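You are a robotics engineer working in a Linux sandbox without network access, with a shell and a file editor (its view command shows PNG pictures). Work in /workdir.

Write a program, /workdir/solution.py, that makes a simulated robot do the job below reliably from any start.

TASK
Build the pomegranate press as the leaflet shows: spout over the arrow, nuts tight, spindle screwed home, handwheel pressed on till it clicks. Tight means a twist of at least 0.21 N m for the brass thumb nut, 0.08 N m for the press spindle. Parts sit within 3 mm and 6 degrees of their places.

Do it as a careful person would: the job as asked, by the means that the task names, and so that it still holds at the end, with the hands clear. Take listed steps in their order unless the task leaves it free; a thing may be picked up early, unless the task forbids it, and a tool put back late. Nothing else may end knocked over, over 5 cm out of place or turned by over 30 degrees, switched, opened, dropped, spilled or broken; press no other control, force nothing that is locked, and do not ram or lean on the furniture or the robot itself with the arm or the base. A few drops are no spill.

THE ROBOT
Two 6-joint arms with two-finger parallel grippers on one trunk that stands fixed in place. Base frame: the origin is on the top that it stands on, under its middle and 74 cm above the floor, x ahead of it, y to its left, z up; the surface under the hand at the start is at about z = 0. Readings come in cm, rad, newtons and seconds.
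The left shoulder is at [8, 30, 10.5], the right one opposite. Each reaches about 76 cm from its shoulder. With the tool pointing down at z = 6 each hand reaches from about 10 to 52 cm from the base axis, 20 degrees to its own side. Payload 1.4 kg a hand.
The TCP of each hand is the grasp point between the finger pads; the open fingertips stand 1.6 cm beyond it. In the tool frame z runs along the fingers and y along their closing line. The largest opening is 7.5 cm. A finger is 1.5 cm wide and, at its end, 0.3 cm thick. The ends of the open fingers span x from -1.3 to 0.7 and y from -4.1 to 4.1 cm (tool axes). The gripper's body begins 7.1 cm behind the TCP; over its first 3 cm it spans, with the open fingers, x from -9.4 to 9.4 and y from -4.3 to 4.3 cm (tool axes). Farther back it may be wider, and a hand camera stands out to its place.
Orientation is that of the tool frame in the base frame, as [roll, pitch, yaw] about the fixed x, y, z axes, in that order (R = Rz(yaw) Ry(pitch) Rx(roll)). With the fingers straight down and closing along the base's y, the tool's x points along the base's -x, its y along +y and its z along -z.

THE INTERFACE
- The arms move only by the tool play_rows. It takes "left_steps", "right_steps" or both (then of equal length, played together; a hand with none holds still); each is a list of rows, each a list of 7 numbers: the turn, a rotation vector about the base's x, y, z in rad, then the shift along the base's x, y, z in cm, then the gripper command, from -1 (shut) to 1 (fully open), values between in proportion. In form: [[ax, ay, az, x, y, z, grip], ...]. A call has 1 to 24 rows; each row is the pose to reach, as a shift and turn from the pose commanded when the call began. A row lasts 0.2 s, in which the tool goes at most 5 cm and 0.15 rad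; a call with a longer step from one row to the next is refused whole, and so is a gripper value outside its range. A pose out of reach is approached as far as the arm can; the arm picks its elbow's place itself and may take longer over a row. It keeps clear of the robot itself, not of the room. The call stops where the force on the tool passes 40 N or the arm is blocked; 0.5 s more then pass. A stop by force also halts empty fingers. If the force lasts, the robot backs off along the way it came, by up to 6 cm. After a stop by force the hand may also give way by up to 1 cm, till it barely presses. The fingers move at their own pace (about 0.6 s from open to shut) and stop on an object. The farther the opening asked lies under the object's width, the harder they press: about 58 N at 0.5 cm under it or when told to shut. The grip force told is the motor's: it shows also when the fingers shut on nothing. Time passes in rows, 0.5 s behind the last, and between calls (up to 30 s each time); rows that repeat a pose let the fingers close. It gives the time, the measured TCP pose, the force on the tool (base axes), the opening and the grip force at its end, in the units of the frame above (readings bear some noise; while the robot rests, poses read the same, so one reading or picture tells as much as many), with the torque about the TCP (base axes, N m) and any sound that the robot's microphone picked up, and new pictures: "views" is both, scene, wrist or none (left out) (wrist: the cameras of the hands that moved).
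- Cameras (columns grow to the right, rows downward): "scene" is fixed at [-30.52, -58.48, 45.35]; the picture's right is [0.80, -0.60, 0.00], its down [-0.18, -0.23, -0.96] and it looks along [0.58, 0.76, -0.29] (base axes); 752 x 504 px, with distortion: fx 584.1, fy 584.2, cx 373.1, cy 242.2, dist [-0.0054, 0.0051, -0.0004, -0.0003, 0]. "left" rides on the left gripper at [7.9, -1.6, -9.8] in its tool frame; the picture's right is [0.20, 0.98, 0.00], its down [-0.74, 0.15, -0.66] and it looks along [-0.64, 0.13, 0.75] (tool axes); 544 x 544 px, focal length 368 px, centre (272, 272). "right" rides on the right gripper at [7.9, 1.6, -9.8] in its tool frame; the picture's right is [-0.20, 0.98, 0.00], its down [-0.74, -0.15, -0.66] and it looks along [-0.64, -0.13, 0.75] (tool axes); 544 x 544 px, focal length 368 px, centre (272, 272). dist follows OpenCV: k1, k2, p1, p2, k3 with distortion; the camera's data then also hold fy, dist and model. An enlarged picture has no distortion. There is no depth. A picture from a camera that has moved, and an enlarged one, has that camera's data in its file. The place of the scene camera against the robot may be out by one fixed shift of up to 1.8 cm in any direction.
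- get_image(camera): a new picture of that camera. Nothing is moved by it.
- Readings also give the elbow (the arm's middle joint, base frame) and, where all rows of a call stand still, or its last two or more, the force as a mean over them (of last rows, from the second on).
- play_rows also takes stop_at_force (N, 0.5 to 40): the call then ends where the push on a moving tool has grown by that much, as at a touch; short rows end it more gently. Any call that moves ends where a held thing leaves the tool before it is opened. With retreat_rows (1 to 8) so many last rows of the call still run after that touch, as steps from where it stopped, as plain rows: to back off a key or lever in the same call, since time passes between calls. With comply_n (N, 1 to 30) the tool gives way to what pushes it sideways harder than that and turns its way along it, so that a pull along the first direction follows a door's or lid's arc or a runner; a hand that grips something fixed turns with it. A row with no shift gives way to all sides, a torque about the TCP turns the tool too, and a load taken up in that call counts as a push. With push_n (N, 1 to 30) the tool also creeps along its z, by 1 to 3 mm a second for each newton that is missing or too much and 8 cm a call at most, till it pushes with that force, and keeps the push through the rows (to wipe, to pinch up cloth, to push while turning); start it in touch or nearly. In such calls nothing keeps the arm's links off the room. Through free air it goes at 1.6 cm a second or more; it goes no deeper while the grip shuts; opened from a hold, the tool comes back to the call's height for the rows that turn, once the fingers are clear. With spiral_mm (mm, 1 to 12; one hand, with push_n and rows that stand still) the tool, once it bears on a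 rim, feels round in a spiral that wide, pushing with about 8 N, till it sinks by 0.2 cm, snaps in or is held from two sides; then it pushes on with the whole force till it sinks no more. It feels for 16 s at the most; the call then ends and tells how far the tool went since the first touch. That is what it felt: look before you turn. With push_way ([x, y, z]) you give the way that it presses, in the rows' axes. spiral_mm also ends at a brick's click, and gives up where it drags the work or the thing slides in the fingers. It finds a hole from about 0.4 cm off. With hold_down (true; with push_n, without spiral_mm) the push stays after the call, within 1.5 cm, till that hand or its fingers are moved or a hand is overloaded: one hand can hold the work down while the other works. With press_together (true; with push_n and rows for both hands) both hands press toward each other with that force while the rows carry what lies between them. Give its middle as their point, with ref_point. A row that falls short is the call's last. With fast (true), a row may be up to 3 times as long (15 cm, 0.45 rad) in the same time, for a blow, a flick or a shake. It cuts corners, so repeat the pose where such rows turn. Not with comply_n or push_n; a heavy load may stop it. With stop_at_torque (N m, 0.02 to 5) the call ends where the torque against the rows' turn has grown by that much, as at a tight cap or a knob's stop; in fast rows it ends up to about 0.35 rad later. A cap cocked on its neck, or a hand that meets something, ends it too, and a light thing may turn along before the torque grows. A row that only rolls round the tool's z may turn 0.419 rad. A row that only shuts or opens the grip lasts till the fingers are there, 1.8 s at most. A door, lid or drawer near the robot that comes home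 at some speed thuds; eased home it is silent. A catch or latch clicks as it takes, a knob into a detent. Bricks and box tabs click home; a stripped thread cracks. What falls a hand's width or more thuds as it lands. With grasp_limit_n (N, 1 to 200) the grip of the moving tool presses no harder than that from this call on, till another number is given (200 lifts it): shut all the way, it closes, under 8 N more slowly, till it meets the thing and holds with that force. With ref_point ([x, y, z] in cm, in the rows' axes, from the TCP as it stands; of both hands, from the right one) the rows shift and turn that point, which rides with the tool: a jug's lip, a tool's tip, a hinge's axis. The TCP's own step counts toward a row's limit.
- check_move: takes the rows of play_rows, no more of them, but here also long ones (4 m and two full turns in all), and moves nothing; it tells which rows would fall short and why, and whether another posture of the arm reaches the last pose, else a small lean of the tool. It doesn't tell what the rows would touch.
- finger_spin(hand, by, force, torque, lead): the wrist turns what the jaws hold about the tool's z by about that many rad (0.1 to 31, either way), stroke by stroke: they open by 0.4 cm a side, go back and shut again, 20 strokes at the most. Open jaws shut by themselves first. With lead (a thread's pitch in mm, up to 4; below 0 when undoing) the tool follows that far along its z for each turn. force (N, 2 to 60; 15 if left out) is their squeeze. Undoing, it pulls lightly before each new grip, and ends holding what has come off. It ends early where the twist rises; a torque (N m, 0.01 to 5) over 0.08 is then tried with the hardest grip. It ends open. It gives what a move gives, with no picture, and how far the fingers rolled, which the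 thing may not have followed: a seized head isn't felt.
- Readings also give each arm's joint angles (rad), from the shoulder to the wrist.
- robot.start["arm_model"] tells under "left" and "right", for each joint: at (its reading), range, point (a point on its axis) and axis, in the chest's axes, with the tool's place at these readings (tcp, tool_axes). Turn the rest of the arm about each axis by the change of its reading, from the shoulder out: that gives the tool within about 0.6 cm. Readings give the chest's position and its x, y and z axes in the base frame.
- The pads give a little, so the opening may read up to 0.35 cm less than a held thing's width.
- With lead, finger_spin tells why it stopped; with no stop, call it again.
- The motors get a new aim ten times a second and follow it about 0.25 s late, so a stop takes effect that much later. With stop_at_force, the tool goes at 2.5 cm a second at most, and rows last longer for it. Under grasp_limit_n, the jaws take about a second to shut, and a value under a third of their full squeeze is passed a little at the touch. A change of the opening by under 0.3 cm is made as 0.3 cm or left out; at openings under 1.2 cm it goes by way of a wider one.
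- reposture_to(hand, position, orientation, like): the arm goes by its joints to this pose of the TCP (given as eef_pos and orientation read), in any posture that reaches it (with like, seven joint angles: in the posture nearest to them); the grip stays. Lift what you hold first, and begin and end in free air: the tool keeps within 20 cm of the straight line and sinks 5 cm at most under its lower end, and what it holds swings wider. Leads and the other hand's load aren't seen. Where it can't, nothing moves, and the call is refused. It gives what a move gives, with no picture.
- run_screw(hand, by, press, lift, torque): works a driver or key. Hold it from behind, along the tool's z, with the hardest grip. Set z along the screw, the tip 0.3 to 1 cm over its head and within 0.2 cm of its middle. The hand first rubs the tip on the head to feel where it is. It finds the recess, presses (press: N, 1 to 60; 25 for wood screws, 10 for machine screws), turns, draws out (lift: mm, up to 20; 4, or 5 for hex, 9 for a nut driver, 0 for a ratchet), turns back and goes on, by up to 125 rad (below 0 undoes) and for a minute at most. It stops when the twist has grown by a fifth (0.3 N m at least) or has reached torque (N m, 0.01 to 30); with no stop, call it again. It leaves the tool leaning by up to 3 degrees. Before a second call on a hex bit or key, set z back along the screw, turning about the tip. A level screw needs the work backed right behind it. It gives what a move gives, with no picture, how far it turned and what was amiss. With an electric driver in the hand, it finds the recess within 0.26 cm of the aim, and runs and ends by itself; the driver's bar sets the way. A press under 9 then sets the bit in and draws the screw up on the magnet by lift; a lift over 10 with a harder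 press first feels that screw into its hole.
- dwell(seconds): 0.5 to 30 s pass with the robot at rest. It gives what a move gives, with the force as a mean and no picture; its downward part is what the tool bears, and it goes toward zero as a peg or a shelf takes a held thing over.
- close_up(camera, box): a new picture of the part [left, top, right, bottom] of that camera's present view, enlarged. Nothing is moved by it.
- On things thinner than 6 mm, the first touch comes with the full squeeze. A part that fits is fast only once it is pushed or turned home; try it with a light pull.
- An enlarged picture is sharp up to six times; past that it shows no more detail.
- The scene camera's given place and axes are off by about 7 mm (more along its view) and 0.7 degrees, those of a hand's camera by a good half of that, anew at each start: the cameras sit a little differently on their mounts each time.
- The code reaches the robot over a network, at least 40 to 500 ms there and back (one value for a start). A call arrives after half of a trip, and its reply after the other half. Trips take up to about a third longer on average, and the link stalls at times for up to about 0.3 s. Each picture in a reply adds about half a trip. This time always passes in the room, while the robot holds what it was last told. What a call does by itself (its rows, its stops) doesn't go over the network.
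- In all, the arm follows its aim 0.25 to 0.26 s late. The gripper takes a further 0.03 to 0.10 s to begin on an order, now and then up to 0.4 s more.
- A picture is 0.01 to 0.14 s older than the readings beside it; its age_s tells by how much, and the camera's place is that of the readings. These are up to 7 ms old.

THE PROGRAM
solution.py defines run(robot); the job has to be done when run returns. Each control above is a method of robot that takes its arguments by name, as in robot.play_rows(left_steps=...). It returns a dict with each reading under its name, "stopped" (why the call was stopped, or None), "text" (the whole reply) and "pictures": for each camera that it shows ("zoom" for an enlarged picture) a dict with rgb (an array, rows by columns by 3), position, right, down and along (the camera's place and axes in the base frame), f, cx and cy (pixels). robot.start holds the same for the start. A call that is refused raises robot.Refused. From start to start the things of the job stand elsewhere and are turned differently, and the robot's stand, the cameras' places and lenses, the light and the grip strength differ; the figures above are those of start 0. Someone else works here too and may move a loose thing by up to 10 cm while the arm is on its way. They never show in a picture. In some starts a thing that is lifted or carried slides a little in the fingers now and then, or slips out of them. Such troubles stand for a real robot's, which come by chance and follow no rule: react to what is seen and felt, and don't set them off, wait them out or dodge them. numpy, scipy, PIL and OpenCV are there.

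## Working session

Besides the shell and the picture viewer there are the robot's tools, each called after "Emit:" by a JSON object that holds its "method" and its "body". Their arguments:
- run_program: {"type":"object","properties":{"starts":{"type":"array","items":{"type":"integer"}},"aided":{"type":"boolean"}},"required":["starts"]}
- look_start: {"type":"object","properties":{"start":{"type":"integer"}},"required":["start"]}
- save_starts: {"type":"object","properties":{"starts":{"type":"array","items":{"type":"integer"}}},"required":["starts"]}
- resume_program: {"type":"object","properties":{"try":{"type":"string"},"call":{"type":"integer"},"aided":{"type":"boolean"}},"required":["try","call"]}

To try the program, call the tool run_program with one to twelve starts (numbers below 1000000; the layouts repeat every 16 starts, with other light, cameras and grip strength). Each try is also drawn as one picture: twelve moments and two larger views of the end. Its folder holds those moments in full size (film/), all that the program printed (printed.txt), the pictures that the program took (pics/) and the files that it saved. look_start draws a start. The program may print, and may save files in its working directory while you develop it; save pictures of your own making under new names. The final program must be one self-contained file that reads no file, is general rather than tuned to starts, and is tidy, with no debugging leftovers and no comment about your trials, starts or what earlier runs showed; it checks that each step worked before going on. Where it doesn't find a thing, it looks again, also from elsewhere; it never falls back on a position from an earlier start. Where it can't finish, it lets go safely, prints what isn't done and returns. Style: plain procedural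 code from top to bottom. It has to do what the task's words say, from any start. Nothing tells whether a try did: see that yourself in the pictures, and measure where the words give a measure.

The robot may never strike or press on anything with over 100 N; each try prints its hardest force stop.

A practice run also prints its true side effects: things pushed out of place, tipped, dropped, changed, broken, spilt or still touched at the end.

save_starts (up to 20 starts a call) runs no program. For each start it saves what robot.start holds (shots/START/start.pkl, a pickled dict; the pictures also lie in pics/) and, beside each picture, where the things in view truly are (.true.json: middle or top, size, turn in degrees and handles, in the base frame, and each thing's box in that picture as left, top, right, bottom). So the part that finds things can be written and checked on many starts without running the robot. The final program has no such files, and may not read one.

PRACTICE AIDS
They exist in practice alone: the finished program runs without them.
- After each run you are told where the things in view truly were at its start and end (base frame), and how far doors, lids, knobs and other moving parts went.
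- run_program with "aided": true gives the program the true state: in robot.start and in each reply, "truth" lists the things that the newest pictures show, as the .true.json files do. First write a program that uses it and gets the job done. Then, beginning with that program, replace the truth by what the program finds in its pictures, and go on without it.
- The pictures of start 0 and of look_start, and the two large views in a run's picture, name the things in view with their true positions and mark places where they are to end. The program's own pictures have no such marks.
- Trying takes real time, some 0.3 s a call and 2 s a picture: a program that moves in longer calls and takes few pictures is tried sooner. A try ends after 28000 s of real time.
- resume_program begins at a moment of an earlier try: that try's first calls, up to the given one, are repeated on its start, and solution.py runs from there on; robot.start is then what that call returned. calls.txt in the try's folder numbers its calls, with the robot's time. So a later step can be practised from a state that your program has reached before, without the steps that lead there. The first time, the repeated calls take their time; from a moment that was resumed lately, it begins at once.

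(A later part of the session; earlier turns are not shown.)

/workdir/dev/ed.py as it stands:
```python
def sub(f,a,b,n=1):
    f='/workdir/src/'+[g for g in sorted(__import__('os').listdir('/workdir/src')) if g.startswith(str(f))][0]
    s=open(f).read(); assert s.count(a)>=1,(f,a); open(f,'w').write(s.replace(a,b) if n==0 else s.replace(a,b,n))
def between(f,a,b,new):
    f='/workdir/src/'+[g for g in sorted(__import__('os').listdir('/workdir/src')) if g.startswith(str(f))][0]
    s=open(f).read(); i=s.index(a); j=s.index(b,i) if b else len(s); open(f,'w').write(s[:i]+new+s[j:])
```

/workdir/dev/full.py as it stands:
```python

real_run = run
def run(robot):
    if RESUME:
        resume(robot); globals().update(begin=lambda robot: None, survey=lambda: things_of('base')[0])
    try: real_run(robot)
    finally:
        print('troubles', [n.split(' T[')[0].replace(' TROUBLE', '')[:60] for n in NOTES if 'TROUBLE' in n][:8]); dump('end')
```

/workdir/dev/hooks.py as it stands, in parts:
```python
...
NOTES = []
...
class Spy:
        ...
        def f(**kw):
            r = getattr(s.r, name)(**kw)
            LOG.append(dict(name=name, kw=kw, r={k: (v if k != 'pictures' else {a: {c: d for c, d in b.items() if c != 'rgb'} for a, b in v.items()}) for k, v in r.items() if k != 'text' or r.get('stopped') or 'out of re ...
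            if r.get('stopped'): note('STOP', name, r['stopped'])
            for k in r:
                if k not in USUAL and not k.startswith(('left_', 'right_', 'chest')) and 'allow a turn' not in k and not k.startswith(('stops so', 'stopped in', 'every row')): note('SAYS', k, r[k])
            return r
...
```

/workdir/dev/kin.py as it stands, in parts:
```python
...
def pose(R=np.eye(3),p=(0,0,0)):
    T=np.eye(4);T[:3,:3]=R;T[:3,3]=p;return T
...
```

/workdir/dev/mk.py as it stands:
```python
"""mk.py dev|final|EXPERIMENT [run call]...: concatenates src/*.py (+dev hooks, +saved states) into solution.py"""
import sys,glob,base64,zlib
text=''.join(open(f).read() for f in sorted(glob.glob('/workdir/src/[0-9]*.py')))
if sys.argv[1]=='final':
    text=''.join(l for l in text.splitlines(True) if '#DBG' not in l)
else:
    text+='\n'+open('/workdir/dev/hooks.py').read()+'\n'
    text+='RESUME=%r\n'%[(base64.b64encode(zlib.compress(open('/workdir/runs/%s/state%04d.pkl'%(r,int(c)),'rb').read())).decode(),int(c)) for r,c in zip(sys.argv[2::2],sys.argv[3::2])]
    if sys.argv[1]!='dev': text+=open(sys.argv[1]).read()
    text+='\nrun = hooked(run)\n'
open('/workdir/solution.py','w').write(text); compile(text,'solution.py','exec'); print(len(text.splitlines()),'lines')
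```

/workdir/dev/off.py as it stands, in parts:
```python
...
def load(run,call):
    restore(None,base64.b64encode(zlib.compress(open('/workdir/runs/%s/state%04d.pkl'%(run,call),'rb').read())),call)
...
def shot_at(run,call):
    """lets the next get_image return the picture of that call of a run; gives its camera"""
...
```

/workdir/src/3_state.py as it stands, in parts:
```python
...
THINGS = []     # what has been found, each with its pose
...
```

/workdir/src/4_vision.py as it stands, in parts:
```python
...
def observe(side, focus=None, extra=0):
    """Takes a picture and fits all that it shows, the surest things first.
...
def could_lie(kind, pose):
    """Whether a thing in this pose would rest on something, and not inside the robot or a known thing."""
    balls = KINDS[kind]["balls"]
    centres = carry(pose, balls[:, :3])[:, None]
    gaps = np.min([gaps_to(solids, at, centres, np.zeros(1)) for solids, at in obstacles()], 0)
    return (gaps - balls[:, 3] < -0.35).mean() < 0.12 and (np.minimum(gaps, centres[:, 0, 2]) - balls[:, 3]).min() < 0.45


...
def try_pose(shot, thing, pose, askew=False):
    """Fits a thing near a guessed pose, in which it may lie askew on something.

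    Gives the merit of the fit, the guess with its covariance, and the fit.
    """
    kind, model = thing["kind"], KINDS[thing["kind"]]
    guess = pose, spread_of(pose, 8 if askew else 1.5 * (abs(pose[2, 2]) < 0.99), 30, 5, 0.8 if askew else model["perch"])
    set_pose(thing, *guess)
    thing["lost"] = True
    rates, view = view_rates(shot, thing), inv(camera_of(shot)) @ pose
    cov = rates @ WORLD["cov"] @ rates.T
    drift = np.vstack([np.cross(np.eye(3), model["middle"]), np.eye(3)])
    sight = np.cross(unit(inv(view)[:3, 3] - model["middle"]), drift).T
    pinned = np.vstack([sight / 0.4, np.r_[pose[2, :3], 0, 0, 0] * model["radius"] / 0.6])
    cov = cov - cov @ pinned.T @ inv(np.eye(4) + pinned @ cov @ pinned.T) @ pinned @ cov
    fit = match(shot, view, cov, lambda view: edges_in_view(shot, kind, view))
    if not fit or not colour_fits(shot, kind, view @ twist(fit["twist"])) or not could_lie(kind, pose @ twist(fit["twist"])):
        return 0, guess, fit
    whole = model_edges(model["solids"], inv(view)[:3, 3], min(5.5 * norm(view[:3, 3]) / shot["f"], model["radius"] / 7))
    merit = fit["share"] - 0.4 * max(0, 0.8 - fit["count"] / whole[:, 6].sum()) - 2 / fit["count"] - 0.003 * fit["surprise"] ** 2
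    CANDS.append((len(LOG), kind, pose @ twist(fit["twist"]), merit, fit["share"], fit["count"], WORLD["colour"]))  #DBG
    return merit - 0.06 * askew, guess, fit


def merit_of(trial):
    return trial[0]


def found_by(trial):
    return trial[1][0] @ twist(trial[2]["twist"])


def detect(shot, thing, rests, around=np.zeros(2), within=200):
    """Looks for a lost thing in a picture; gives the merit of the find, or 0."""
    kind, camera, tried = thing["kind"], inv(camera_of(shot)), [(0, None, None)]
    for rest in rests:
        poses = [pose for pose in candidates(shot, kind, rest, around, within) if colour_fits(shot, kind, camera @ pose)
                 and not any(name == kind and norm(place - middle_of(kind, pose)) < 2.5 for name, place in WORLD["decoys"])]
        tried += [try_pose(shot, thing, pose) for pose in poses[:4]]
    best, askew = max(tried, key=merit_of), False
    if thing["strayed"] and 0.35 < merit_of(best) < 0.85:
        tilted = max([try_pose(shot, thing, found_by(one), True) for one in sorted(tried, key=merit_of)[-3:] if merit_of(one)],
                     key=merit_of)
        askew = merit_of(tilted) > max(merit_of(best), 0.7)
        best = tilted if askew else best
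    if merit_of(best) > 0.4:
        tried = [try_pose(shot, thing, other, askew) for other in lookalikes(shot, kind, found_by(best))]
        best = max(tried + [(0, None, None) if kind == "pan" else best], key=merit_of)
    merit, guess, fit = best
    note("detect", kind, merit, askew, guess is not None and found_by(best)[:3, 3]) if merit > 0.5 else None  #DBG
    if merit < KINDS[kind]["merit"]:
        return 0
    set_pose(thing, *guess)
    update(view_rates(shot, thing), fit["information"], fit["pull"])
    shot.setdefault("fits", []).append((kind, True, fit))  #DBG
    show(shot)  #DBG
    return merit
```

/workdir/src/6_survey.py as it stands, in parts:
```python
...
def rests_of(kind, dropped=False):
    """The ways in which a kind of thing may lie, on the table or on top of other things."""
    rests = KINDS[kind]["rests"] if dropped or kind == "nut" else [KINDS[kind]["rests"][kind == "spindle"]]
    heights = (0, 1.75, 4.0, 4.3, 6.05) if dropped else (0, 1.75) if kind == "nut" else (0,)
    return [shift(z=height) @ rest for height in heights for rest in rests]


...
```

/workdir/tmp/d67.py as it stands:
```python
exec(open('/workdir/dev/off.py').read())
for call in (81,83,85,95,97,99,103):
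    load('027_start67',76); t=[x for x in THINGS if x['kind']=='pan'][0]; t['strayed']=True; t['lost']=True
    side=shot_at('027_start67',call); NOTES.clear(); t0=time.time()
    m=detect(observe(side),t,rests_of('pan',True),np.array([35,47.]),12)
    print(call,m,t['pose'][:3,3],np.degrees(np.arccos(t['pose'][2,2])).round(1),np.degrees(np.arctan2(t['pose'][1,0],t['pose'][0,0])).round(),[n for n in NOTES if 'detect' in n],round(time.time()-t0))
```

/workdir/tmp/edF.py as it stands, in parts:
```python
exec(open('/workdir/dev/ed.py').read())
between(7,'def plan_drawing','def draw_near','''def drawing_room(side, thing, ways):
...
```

View /workdir/tmp/m.png

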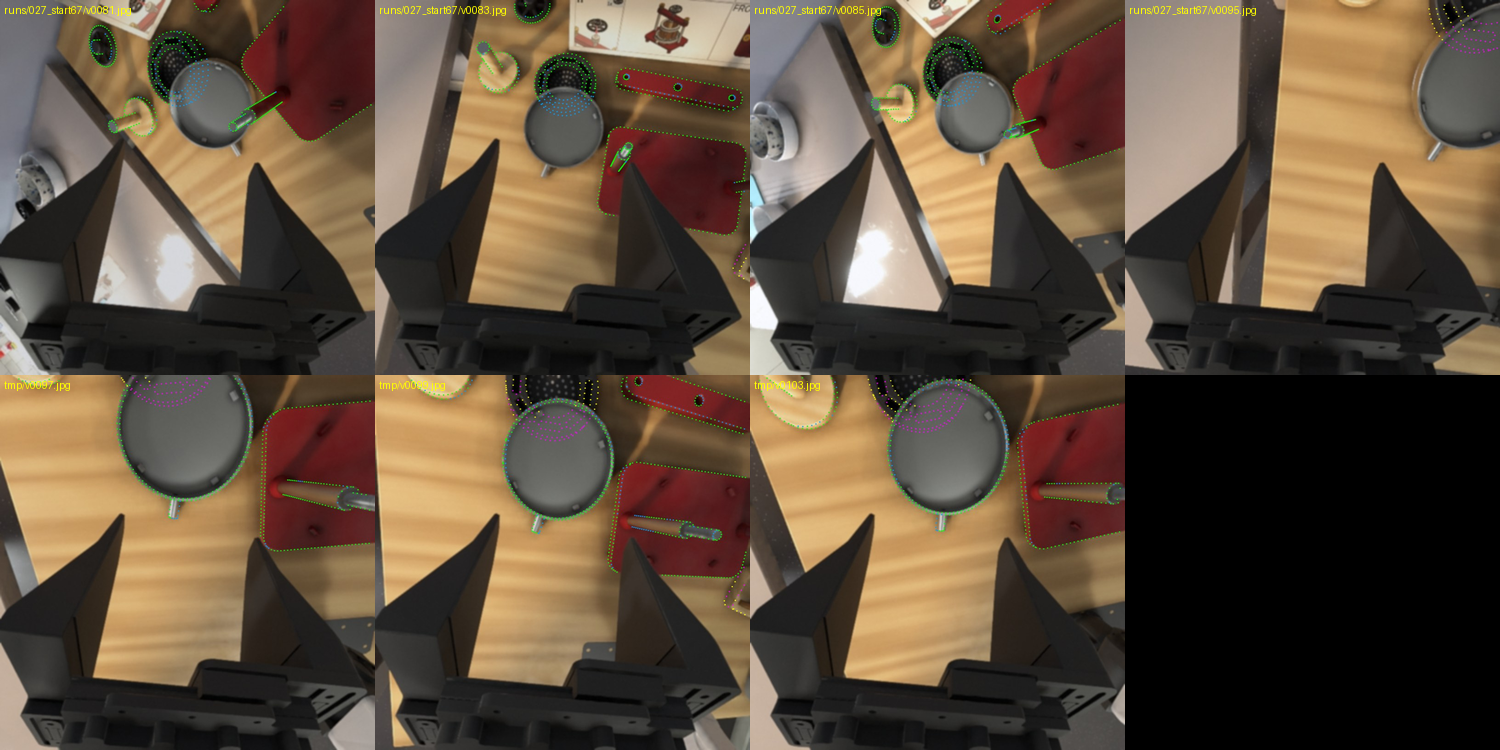

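```bash
cd /workdir && cat > tmp/d67b.py <<'EOF'
exec(open('/workdir/dev/off.py').read())
real=try_pose
def try_pose(shot,thing,pose,askew=False):
    r=real(shot,thing,pose,askew); f=r[2]
    if f and norm(pose[:2,3]-[35,47])<3:
        p=found_by(r); print('   ',askew,pose[:3,3],'->',p[:3,3],np.degrees(np.arccos(p[2,2])).round(1),'m%.2f s%.2f n%d sur%.1f'%(r[0],f['share'],f['count'],f['surprise']),could_lie('pan',p))
    return r
for call in (81,83,85):
    load('027_start67',76); t=[x for x in THINGS if x['kind']=='pan'][0]; t['strayed']=True; t['lost']=True
    side=shot_at('027_start67',call); NOTES.clear(); t0=time.time(); print(call)
    m=detect(observe(side),t,rests_of('pan',True),np.array([35,47.]),12); print([n for n in NOTES if 'spout' in n])
EOF
python tmp/d67b.py
```

```text
81
    False [35.79 47.5   0.  ] -> [35.38 47.7  -0.02] 0.0 m0.40 s0.43 n134 sur2.6 True
    False [36.95 46.56  0.  ] -> [35.88 48.1   0.02] 0.0 m0.00 s0.35 n137 sur4.9 False
    False [35.79 49.26  0.  ] -> [35.97 48.53 -0.01] 0.0 m0.00 s0.47 n130 sur2.1 False
    False [37.55 48.38  0.  ] -> [35.99 48.54 -0.01] 0.0 m0.00 s0.49 n130 sur3.9 False
    False [35.33 46.56  1.75] -> [35.27 47.1   1.74] 0.0 m0.36 s0.39 n127 sur1.3 True
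    False [36.95 46.56  1.75] -> [35.39 47.23  1.75] 0.0 m0.39 s0.46 n130 sur4.2 True
    False [35.79 48.38  1.75] -> [35.38 47.26  1.75] 0.0 m0.41 s0.44 n128 sur2.7 True
    False [34.03 47.5   1.75] -> [35.22 47.1   1.76] 0.0 m0.33 s0.37 n126 sur3.1 True
    False [35.33 45.75  4.  ] -> [35.07 45.36  4.  ] 0.0 m0.40 s0.42 n139 sur1.2 True
    False [36.95 45.75  4.  ] -> [35.19 45.36  4.  ] 0.0 m0.33 s0.40 n141 sur4.2 True
    False [33.72 45.75  4.  ] -> [35.01 45.38  3.98] 0.0 m0.35 s0.40 n140 sur3.3 True
    False [34.53 44.14  4.  ] -> [35.03 45.2   4.01] 0.0 m0.38 s0.42 n139 sur2.9 True
    False [35.33 45.75  4.3 ] -> [35.08 45.21  4.27] 0.0 m0.43 s0.45 n139 sur1.7 True
    False [36.95 45.75  4.3 ] -> [35.01 45.03  4.31] 0.0 m0.37 s0.45 n140 sur4.7 True
    False [35.33 44.14  4.3 ] -> [35.01 45.04  4.31] 0.0 m0.43 s0.46 n141 sur2.4 True
    False [35.33 44.14  6.05] -> [35.03 43.96  6.03] 0.0 m0.00 s0.36 n175 sur1.0 False
    False [36.95 44.95  6.05] -> [36.32 44.34  6.05] 0.0 m0.00 s0.31 n169 sur1.9 False
    False [35.33 45.75  6.05] -> [34.99 43.96  6.03] 0.0 m0.00 s0.39 n175 sur4.0 False
    True [35.38 47.26  1.75] -> [35.36 47.37  1.11] 10.2 m0.60 s0.69 n121 sur1.9 True
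    True [35.01 45.04  4.31] -> [35.27 46.9   1.82] 8.2 m0.39 s0.50 n123 sur3.7 True
    True [35.08 45.21  4.27] -> [35.29 46.78  2.06] 7.9 m0.49 s0.60 n122 sur3.3 True
    False [35.08 45.21  4.27] -> [35.04 45.09  4.29] 0.0 m0.49 s0.50 n138 sur0.5 True
['81: spout 0.91 0.68']
83
    False [35.88 47.46  0.  ] -> [35.3  47.36 -0.  ] 0.0 m0.33 s0.36 n111 sur2.1 True
    False [36.94 48.42  0.  ] -> [35.93 47.72  0.02] 0.0 m0.00 s0.39 n113 sur3.0 False
    False [34.18 47.5   0.  ] -> [35.26 47.32  0.  ] 0.0 m0.00 s0.40 n108 sur2.6 False
    False [34.98 45.67  0.  ] -> [35.33 47.31 -0.  ] 0.0 m0.00 s0.41 n108 sur4.8 False
    False [35.1  47.5   1.75] -> [35.11 47.25  1.72] 0.0 m0.52 s0.54 n137 sur0.9 True
    False [34.08 46.56  1.75] -> [35.08 47.26  1.72] 0.0 m0.47 s0.51 n136 sur2.9 True
    False [36.77 47.46  1.75] -> [35.28 47.24  1.75] 0.0 m0.49 s0.54 n139 sur3.5 True
    False [35.88 45.67  1.75] -> [35.11 47.26  1.72] 0.0 m0.48 s0.55 n137 sur4.5 True
    False [34.08 46.56  4.  ] -> [34.36 46.67  3.99] 0.0 m0.34 s0.35 n148 sur0.8 True
    False [35.1 47.5  4. ] -> [34.37 46.68  3.98] 0.0 m0.31 s0.35 n148 sur2.6 True
    False [35.88 45.67  4.  ] -> [34.52 46.42  4.01] 0.0 m0.33 s0.39 n148 sur3.8 True
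    False [34.18 48.42  4.  ] -> [34.34 46.68  3.99] 0.0 m0.30 s0.37 n148 sur4.4 True
    False [34.08 46.56  4.3 ] -> [34.25 46.56  4.28] 0.0 m0.00 s0.34 n148 sur0.6 False
    False [35.1 47.5  4.3] -> [34.36 46.62  4.29] 0.0 m0.00 s0.33 n148 sur2.8 False
    False [35.88 45.67  4.3 ] -> [34.48 46.34  4.3 ] 0.0 m0.00 s0.37 n148 sur3.8 False
    False [34.18 48.42  4.3 ] -> [34.07 46.95  4.27] 0.0 m0.00 s0.36 n148 sur3.7 False
    False [34.08 46.56  6.05] -> [34.15 45.98  6.04] 0.0 m0.00 s0.32 n148 sur1.6 False
    False [35.88 46.56  6.05] -> [34.62 46.03  6.06] 0.0 m0.00 s0.33 n148 sur3.2 False
    False [35.88 44.77  6.05] -> [34.66 45.94  6.05] 0.0 m0.00 s0.34 n148 sur4.1 False
    False [34.18 48.42  6.05] -> [33.54 47.3   6.05] 0.0 m0.00 s0.35 n148 sur3.1 False
    True [35.11 47.26  1.72] -> [35.38 47.29  1.36] 11.9 m0.57 s0.65 n131 sur1.6 True
    True [35.28 47.24  1.75] -> [35.33 47.31  1.43] 16.0 m0.62 s0.71 n129 sur2.2 True
    True [35.11 47.25  1.72] -> [35.37 47.28  1.37] 11.5 m0.61 s0.69 n133 sur1.5 True
    False [35.11 47.25  1.72] -> [35.09 47.23  1.68] 0.1 m0.46 s0.48 n146 sur0.9 True
['83: spout 0.98 0.65']
85
    False [35.27 47.5   0.  ] -> [35.18 47.51 -0.  ] 0.0 m0.00 s0.45 n104 sur0.3 False
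    False [36.22 48.45  0.  ] -> [35.79 48.18  0.01] 0.0 m0.48 s0.51 n112 sur1.3 True
    False [37.17 47.5   0.  ] -> [35.81 48.03 -0.01] 0.0 m0.34 s0.40 n113 sur3.7 True
    False [34.31 48.45  0.  ] -> [35.58 48.01  0.02] 0.0 m0.00 s0.46 n107 sur3.3 False
    False [34.96 46.53  1.75] -> [35.38 47.26  1.73] 0.0 m0.50 s0.52 n136 sur2.0 True
    False [36.22 47.5   1.75] -> [35.25 47.13  1.75] 0.0 m0.37 s0.40 n136 sur2.6 True
    False [35.27 48.45  1.75] -> [35.4  47.25  1.73] 0.0 m0.49 s0.53 n136 sur2.9 True
    False [36.74 45.63  1.75] -> [35.4  47.23  1.73] 0.0 m0.41 s0.51 n137 sur5.1 True
    False [34.96 46.53  4.  ] -> [35.07 45.84  3.97] 0.0 m0.39 s0.41 n142 sur2.0 True
    False [36.74 45.63  4.  ] -> [35.14 45.8   4.02] 0.0 m0.35 s0.41 n144 sur3.9 True
    False [34.96 44.74  4.  ] -> [35.08 45.8   3.99] 0.0 m0.38 s0.41 n144 sur2.7 True
    False [36.22 47.5   4.  ] -> [35.07 45.88  3.96] 0.0 m0.33 s0.41 n144 sur4.7 True
    False [34.96 45.63  4.3 ] -> [35.14 45.7   4.3 ] 0.0 m0.43 s0.44 n144 sur1.0 True
    False [36.74 45.63  4.3 ] -> [35.23 45.44  4.3 ] 0.0 m0.40 s0.45 n143 sur3.7 True
    False [34.96 47.42  4.3 ] -> [35.1  45.7   4.27] 0.0 m0.39 s0.46 n143 sur4.2 True
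    False [35.85 44.74  6.05] -> [35.32 44.8   6.02] 0.0 m0.00 s0.42 n143 sur1.4 False
    False [34.07 46.53  6.05] -> [35.18 44.84  6.05] 0.0 m0.00 s0.36 n142 sur5.0 False
    False [36.74 46.53  6.05] -> [35.18 44.83  6.04] 0.0 m0.00 s0.36 n142 sur5.2 False
    True [35.79 48.18  0.01] -> [35.35 47.47  1.02] 10.4 m0.51 s0.60 n131 sur2.3 True
    True [35.4  47.25  1.73] -> [35.55 47.6   0.67] 13.3 m0.56 s0.65 n103 sur2.3 True
    True [35.38 47.26  1.73] -> [35.31 47.4   1.16] 9.6 m0.57 s0.66 n131 sur1.7 True
    False [35.38 47.26  1.73] -> [35.25 47.09  1.73] 0.0 m0.39 s0.40 n148 sur0.5 True
['85: spout 0.98 0.71']
```

```bash
cd /workdir && python - <<'EOF'
exec(open('/workdir/dev/ed.py').read())
sub(4,'max(merit_of(best), 0.7)','max(merit_of(best) + 0.03, 0.53)')
EOF
python tmp/d67.py; sed -n 20,59p src/2_parts.py | grep -n "merit\|pan" | cut -c1-170; cat tmp/s12.py
```

```text
81 0 [35.36 47.37  1.11] 10.2 -103.0 ['81: detect pan 0.58 True [35.35 47.35  1.15]'] 2
83 0 [35.33 47.31  1.43] 16.0 -105.0 ['83: detect pan 0.61 True [35.38 47.29  1.36]'] 2
85 0 [35.31 47.4   1.16] 9.6 -103.0 ['85: detect pan 0.60 True [35.35 47.44  1.13]'] 2
95 0 [35.1 47.4  1.7] 0.0 -1.0 [] 1
97 0.7646919007499813 [35.31 47.44  1.19] 6.4 -103.0 ['97: detect pan 0.76 True [35.31 47.44  1.19]'] 2
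99 0.7303310577910365 [35.32 47.44  1.2 ] 8.4 -103.0 ['99: detect pan 0.73 True [35.32 47.44  1.2 ]'] 2
103 0.7042669078721204 [35.35 47.45  1.46] 10.4 -105.0 ['103: detect pan 0.70 True [35.35 47.45  1.46]'] 2
5:                share=share, merit=merit, balls=balls, skin=model_balls(solids[:painted])[:, :3] if colour else None,
31:    "pan": kind_of([disc(7, 0, 2.15, hole=6.72, edges="tbsT"), disc(6.9, 0, 0.3, edges=""),
exec(open('/workdir/dev/off.py').read())
def state(run): return int(sorted(glob.glob(f'/workdir/runs/{run}/state*.pkl'))[0][-8:-4])
run=sys.argv[1]; load(run,state(run)); F=fake(); NOTES[:]=[]; dump=lambda *a:0; last_reading=lambda s:""
base=things_of('base')[0]
if len(sys.argv)>2: things_of('leaflet')[0]['pose']=base['pose']@shift(float(sys.argv[2]),22.6)
real_set=set_grip
def set_grip(side,o,**k):
    if o==0 and sys._getframe(1).f_code.co_name in('stroke','press_down'): F.stop=2.6
    if o>0: F.stop=0
    return real_set(side,o,**k)
real_stroke=stroke; N=[0]
def stroke(*a):
    real_stroke(*a); N[0]+=1; a[1]['pose']=a[1]['pose']@shift(z=-0.15); return 0.1,True
real_send=send_rows
def send_rows(side,aims,**k):
    if k.get('push_n',0)>15: WORLD['heard']+='snap'
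    return real_send(side,aims,**k)
def inspect(thing,*a): thing['lost']=False; return True
def confirm(thing): return True
real_route=route
def route(side,goal):
    r=real_route(side,goal)
    if r is None:
        ends=np.array([ARMS[side]['joints'],goal]); note('TROUBLE route',ends,tool_at(side,ends)[:,:3,3],clearance(side,ends,ARMS[side]['opening'],load_of(side)),joint_room(ends))
        pickle.dump(dict(THINGS=THINGS,ARMS=ARMS,WORLD={k:v for k,v in WORLD.items() if k!='robot'},goal=goal,side=side),open('/workdir/tmp/route.pkl','wb'))
    return r
t0=time.time(); TRIES=3
try: assemble(base); clear_hands()
except Exception: print(traceback.format_exc()[-900:])
print('\n'.join(n[:400] for n in NOTES if any(k in n for k in('plan','turning','TROUBLE','draw','care')))); print(time.time()-t0, F.n)
```

```bash
cd /workdir && python - <<'EOF'
exec(open('/workdir/dev/ed.py').read())
sub(4,'merit - 0.06 * askew','merit - 0.03 * askew')
sub(4,'max(merit_of(best) + 0.03, 0.53)','max(merit_of(best) + 0.05, 0.55)')
EOF
export OMP_NUM_THREADS=1; for p in "72 73" "69 79" "74 66"; do for s in $p; do (python tmp/s12.py 027_start$s > tmp/o$s.txt 2>&1 &) ; done; sleep 1; while pgrep -f s12.py >/dev/null; do sleep 2; done; done; for s in 72 73 69 79 74 66; do echo "== $s"; grep -E "TROUBLE|Error|care|draw" tmp/o$s.txt | cut -c1-150 | head -5; grep " plan " tmp/o$s.txt | awk '{printf "%s/%s/%s%s ", substr($3,1,3),$4,$5,($NF=="False"?"":"*")}'; tail -1 tmp/o$s.txt; done
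```

```text
== 72
72: route care 0.85
108: draw plan [  2.59   6.22 -23.75 -21.48  60.3   60.  ] 0.07
112: draw [54.7  84.16  0.85] [-5.73 -2.44 -0.  ] [-0.88  1.32  0.49  0.41  1.21 -1.27] 
115: draw plan [  2.     7.59  -5.39 -30.43  42.99  87.93] 1.00
118: draw [50.11 81.59  1.2 ] [-5.51 -5.22 -0.  ] [-0.91  1.16  0.64  0.77  1.2  -1.98] 
pan/0/1.49 flo/0/2.80 plu/0/3.75* pla/[/2.59* pla/[/2.* whe/0/6.25* sta/0/4.12 sta/0/4.00 sta/0/2.34 sta/1/5.78* sta/0/2.24 sta/1/6.47* sta/0/3.73 sta/0/7.50* sta/0/1.94 sta/1/7.46* sta/0/3.99 sta/1/11.08* sta/0/4.41* sta/0/1.97 hoo/0/2.42 plu/0/1.30 bar/0/4.39 was/0/3.55 was/0/3.50 nut/0/4.66* nut/0/1.97 nut/0/1.93 spi/0/6.51* spi/0/2.31 whe/0/2.61 130.2891047000885 3884
== 73
57: route care 0.85
pan/0/1.25 flo/0/1.67 sta/1/1.95 sta/0/2.10 sta/1/1.86 sta/0/2.14 sta/0/2.37 sta/1/1.98 sta/0/3.05 sta/1/3.20* sta/0/1.52 hoo/0/2.73 plu/0/1.14 bar/0/3.40 was/1/5.08 was/1/3.08 nut/0/2.09 nut/0/10.27* nut/0/2.53 spi/1/6.65* spi/0/2.53 whe/0/2.76 115.63891744613647 3197
== 69
108: draw plan [  2.     7.49 -18.54 -26.37  45.21  86.48] 1.00
112: draw [63.41 58.58  1.17] [-7.44 -0.91 -0.  ] [-0.51  0.88  1.2   0.4   1.25 -1.84] 
pan/0/1.38 flo/0/1.77 pla/[/2.* whe/0/2.75* sta/0/4.29 sta/0/4.31 sta/0/2.40 sta/0/2.14 sta/0/2.05 sta/0/1.98 sta/0/1.85 sta/0/1.91 hoo/0/2.72 plu/0/1.43 bar/0/6.68 was/0/3.56 was/0/4.82 nut/0/1.92 nut/0/3.21 spi/0/2.41 whe/0/2.69 76.04837703704834 2755
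== 79
91: route care 0.60
pan/0/1.01 flo/0/1.51 sta/0/4.02 sta/0/4.04 sta/0/2.10 sta/0/2.00 sta/0/1.77 sta/0/1.80 sta/0/1.76 sta/0/1.81 hoo/0/2.30 plu/0/1.14 bar/0/6.45 was/0/3.15 was/0/3.40 nut/0/2.06 nut/0/2.04 spi/0/4.87 whe/0/2.57 91.35952138900757 2706
== 74
388: TROUBLE the hand cannot get at the spindle  
388: TROUBLE the hand cannot get at the spindle  
388: TROUBLE the hand cannot get at the spindle  
pan/0/1.37 flo/0/1.75 sta/0/2.21 sta/1/1.97 sta/0/2.10 sta/0/2.02 sta/1/1.97 sta/1/1.92 sta/0/3.02 sta/1/2.98* sta/0/1.61 hoo/1/2.97 plu/0/1.27 bar/0/5.35 was/1/5.03 was/1/3.12 nut/0/2.70 nut/1/1.74 73.31633138656616 2424
== 66
pan/0/1.22 flo/0/1.79 sta/0/2.21 sta/1/1.98 sta/0/2.17 sta/0/2.05 sta/1/2.45 sta/0/2.91 sta/0/4.89 sta/0/5.13* sta/0/1.58 hoo/1/2.89 plu/0/1.28 bar/0/3.43 was/1/5.01 was/1/3.06 nut/0/2.08 nut/1/2.04 spi/1/4.70 whe/0/2.85 69.62821745872498 2899
```

```bash
cd /workdir && python dev/mk.py dev/full.py
```

```text
2263 lines
```

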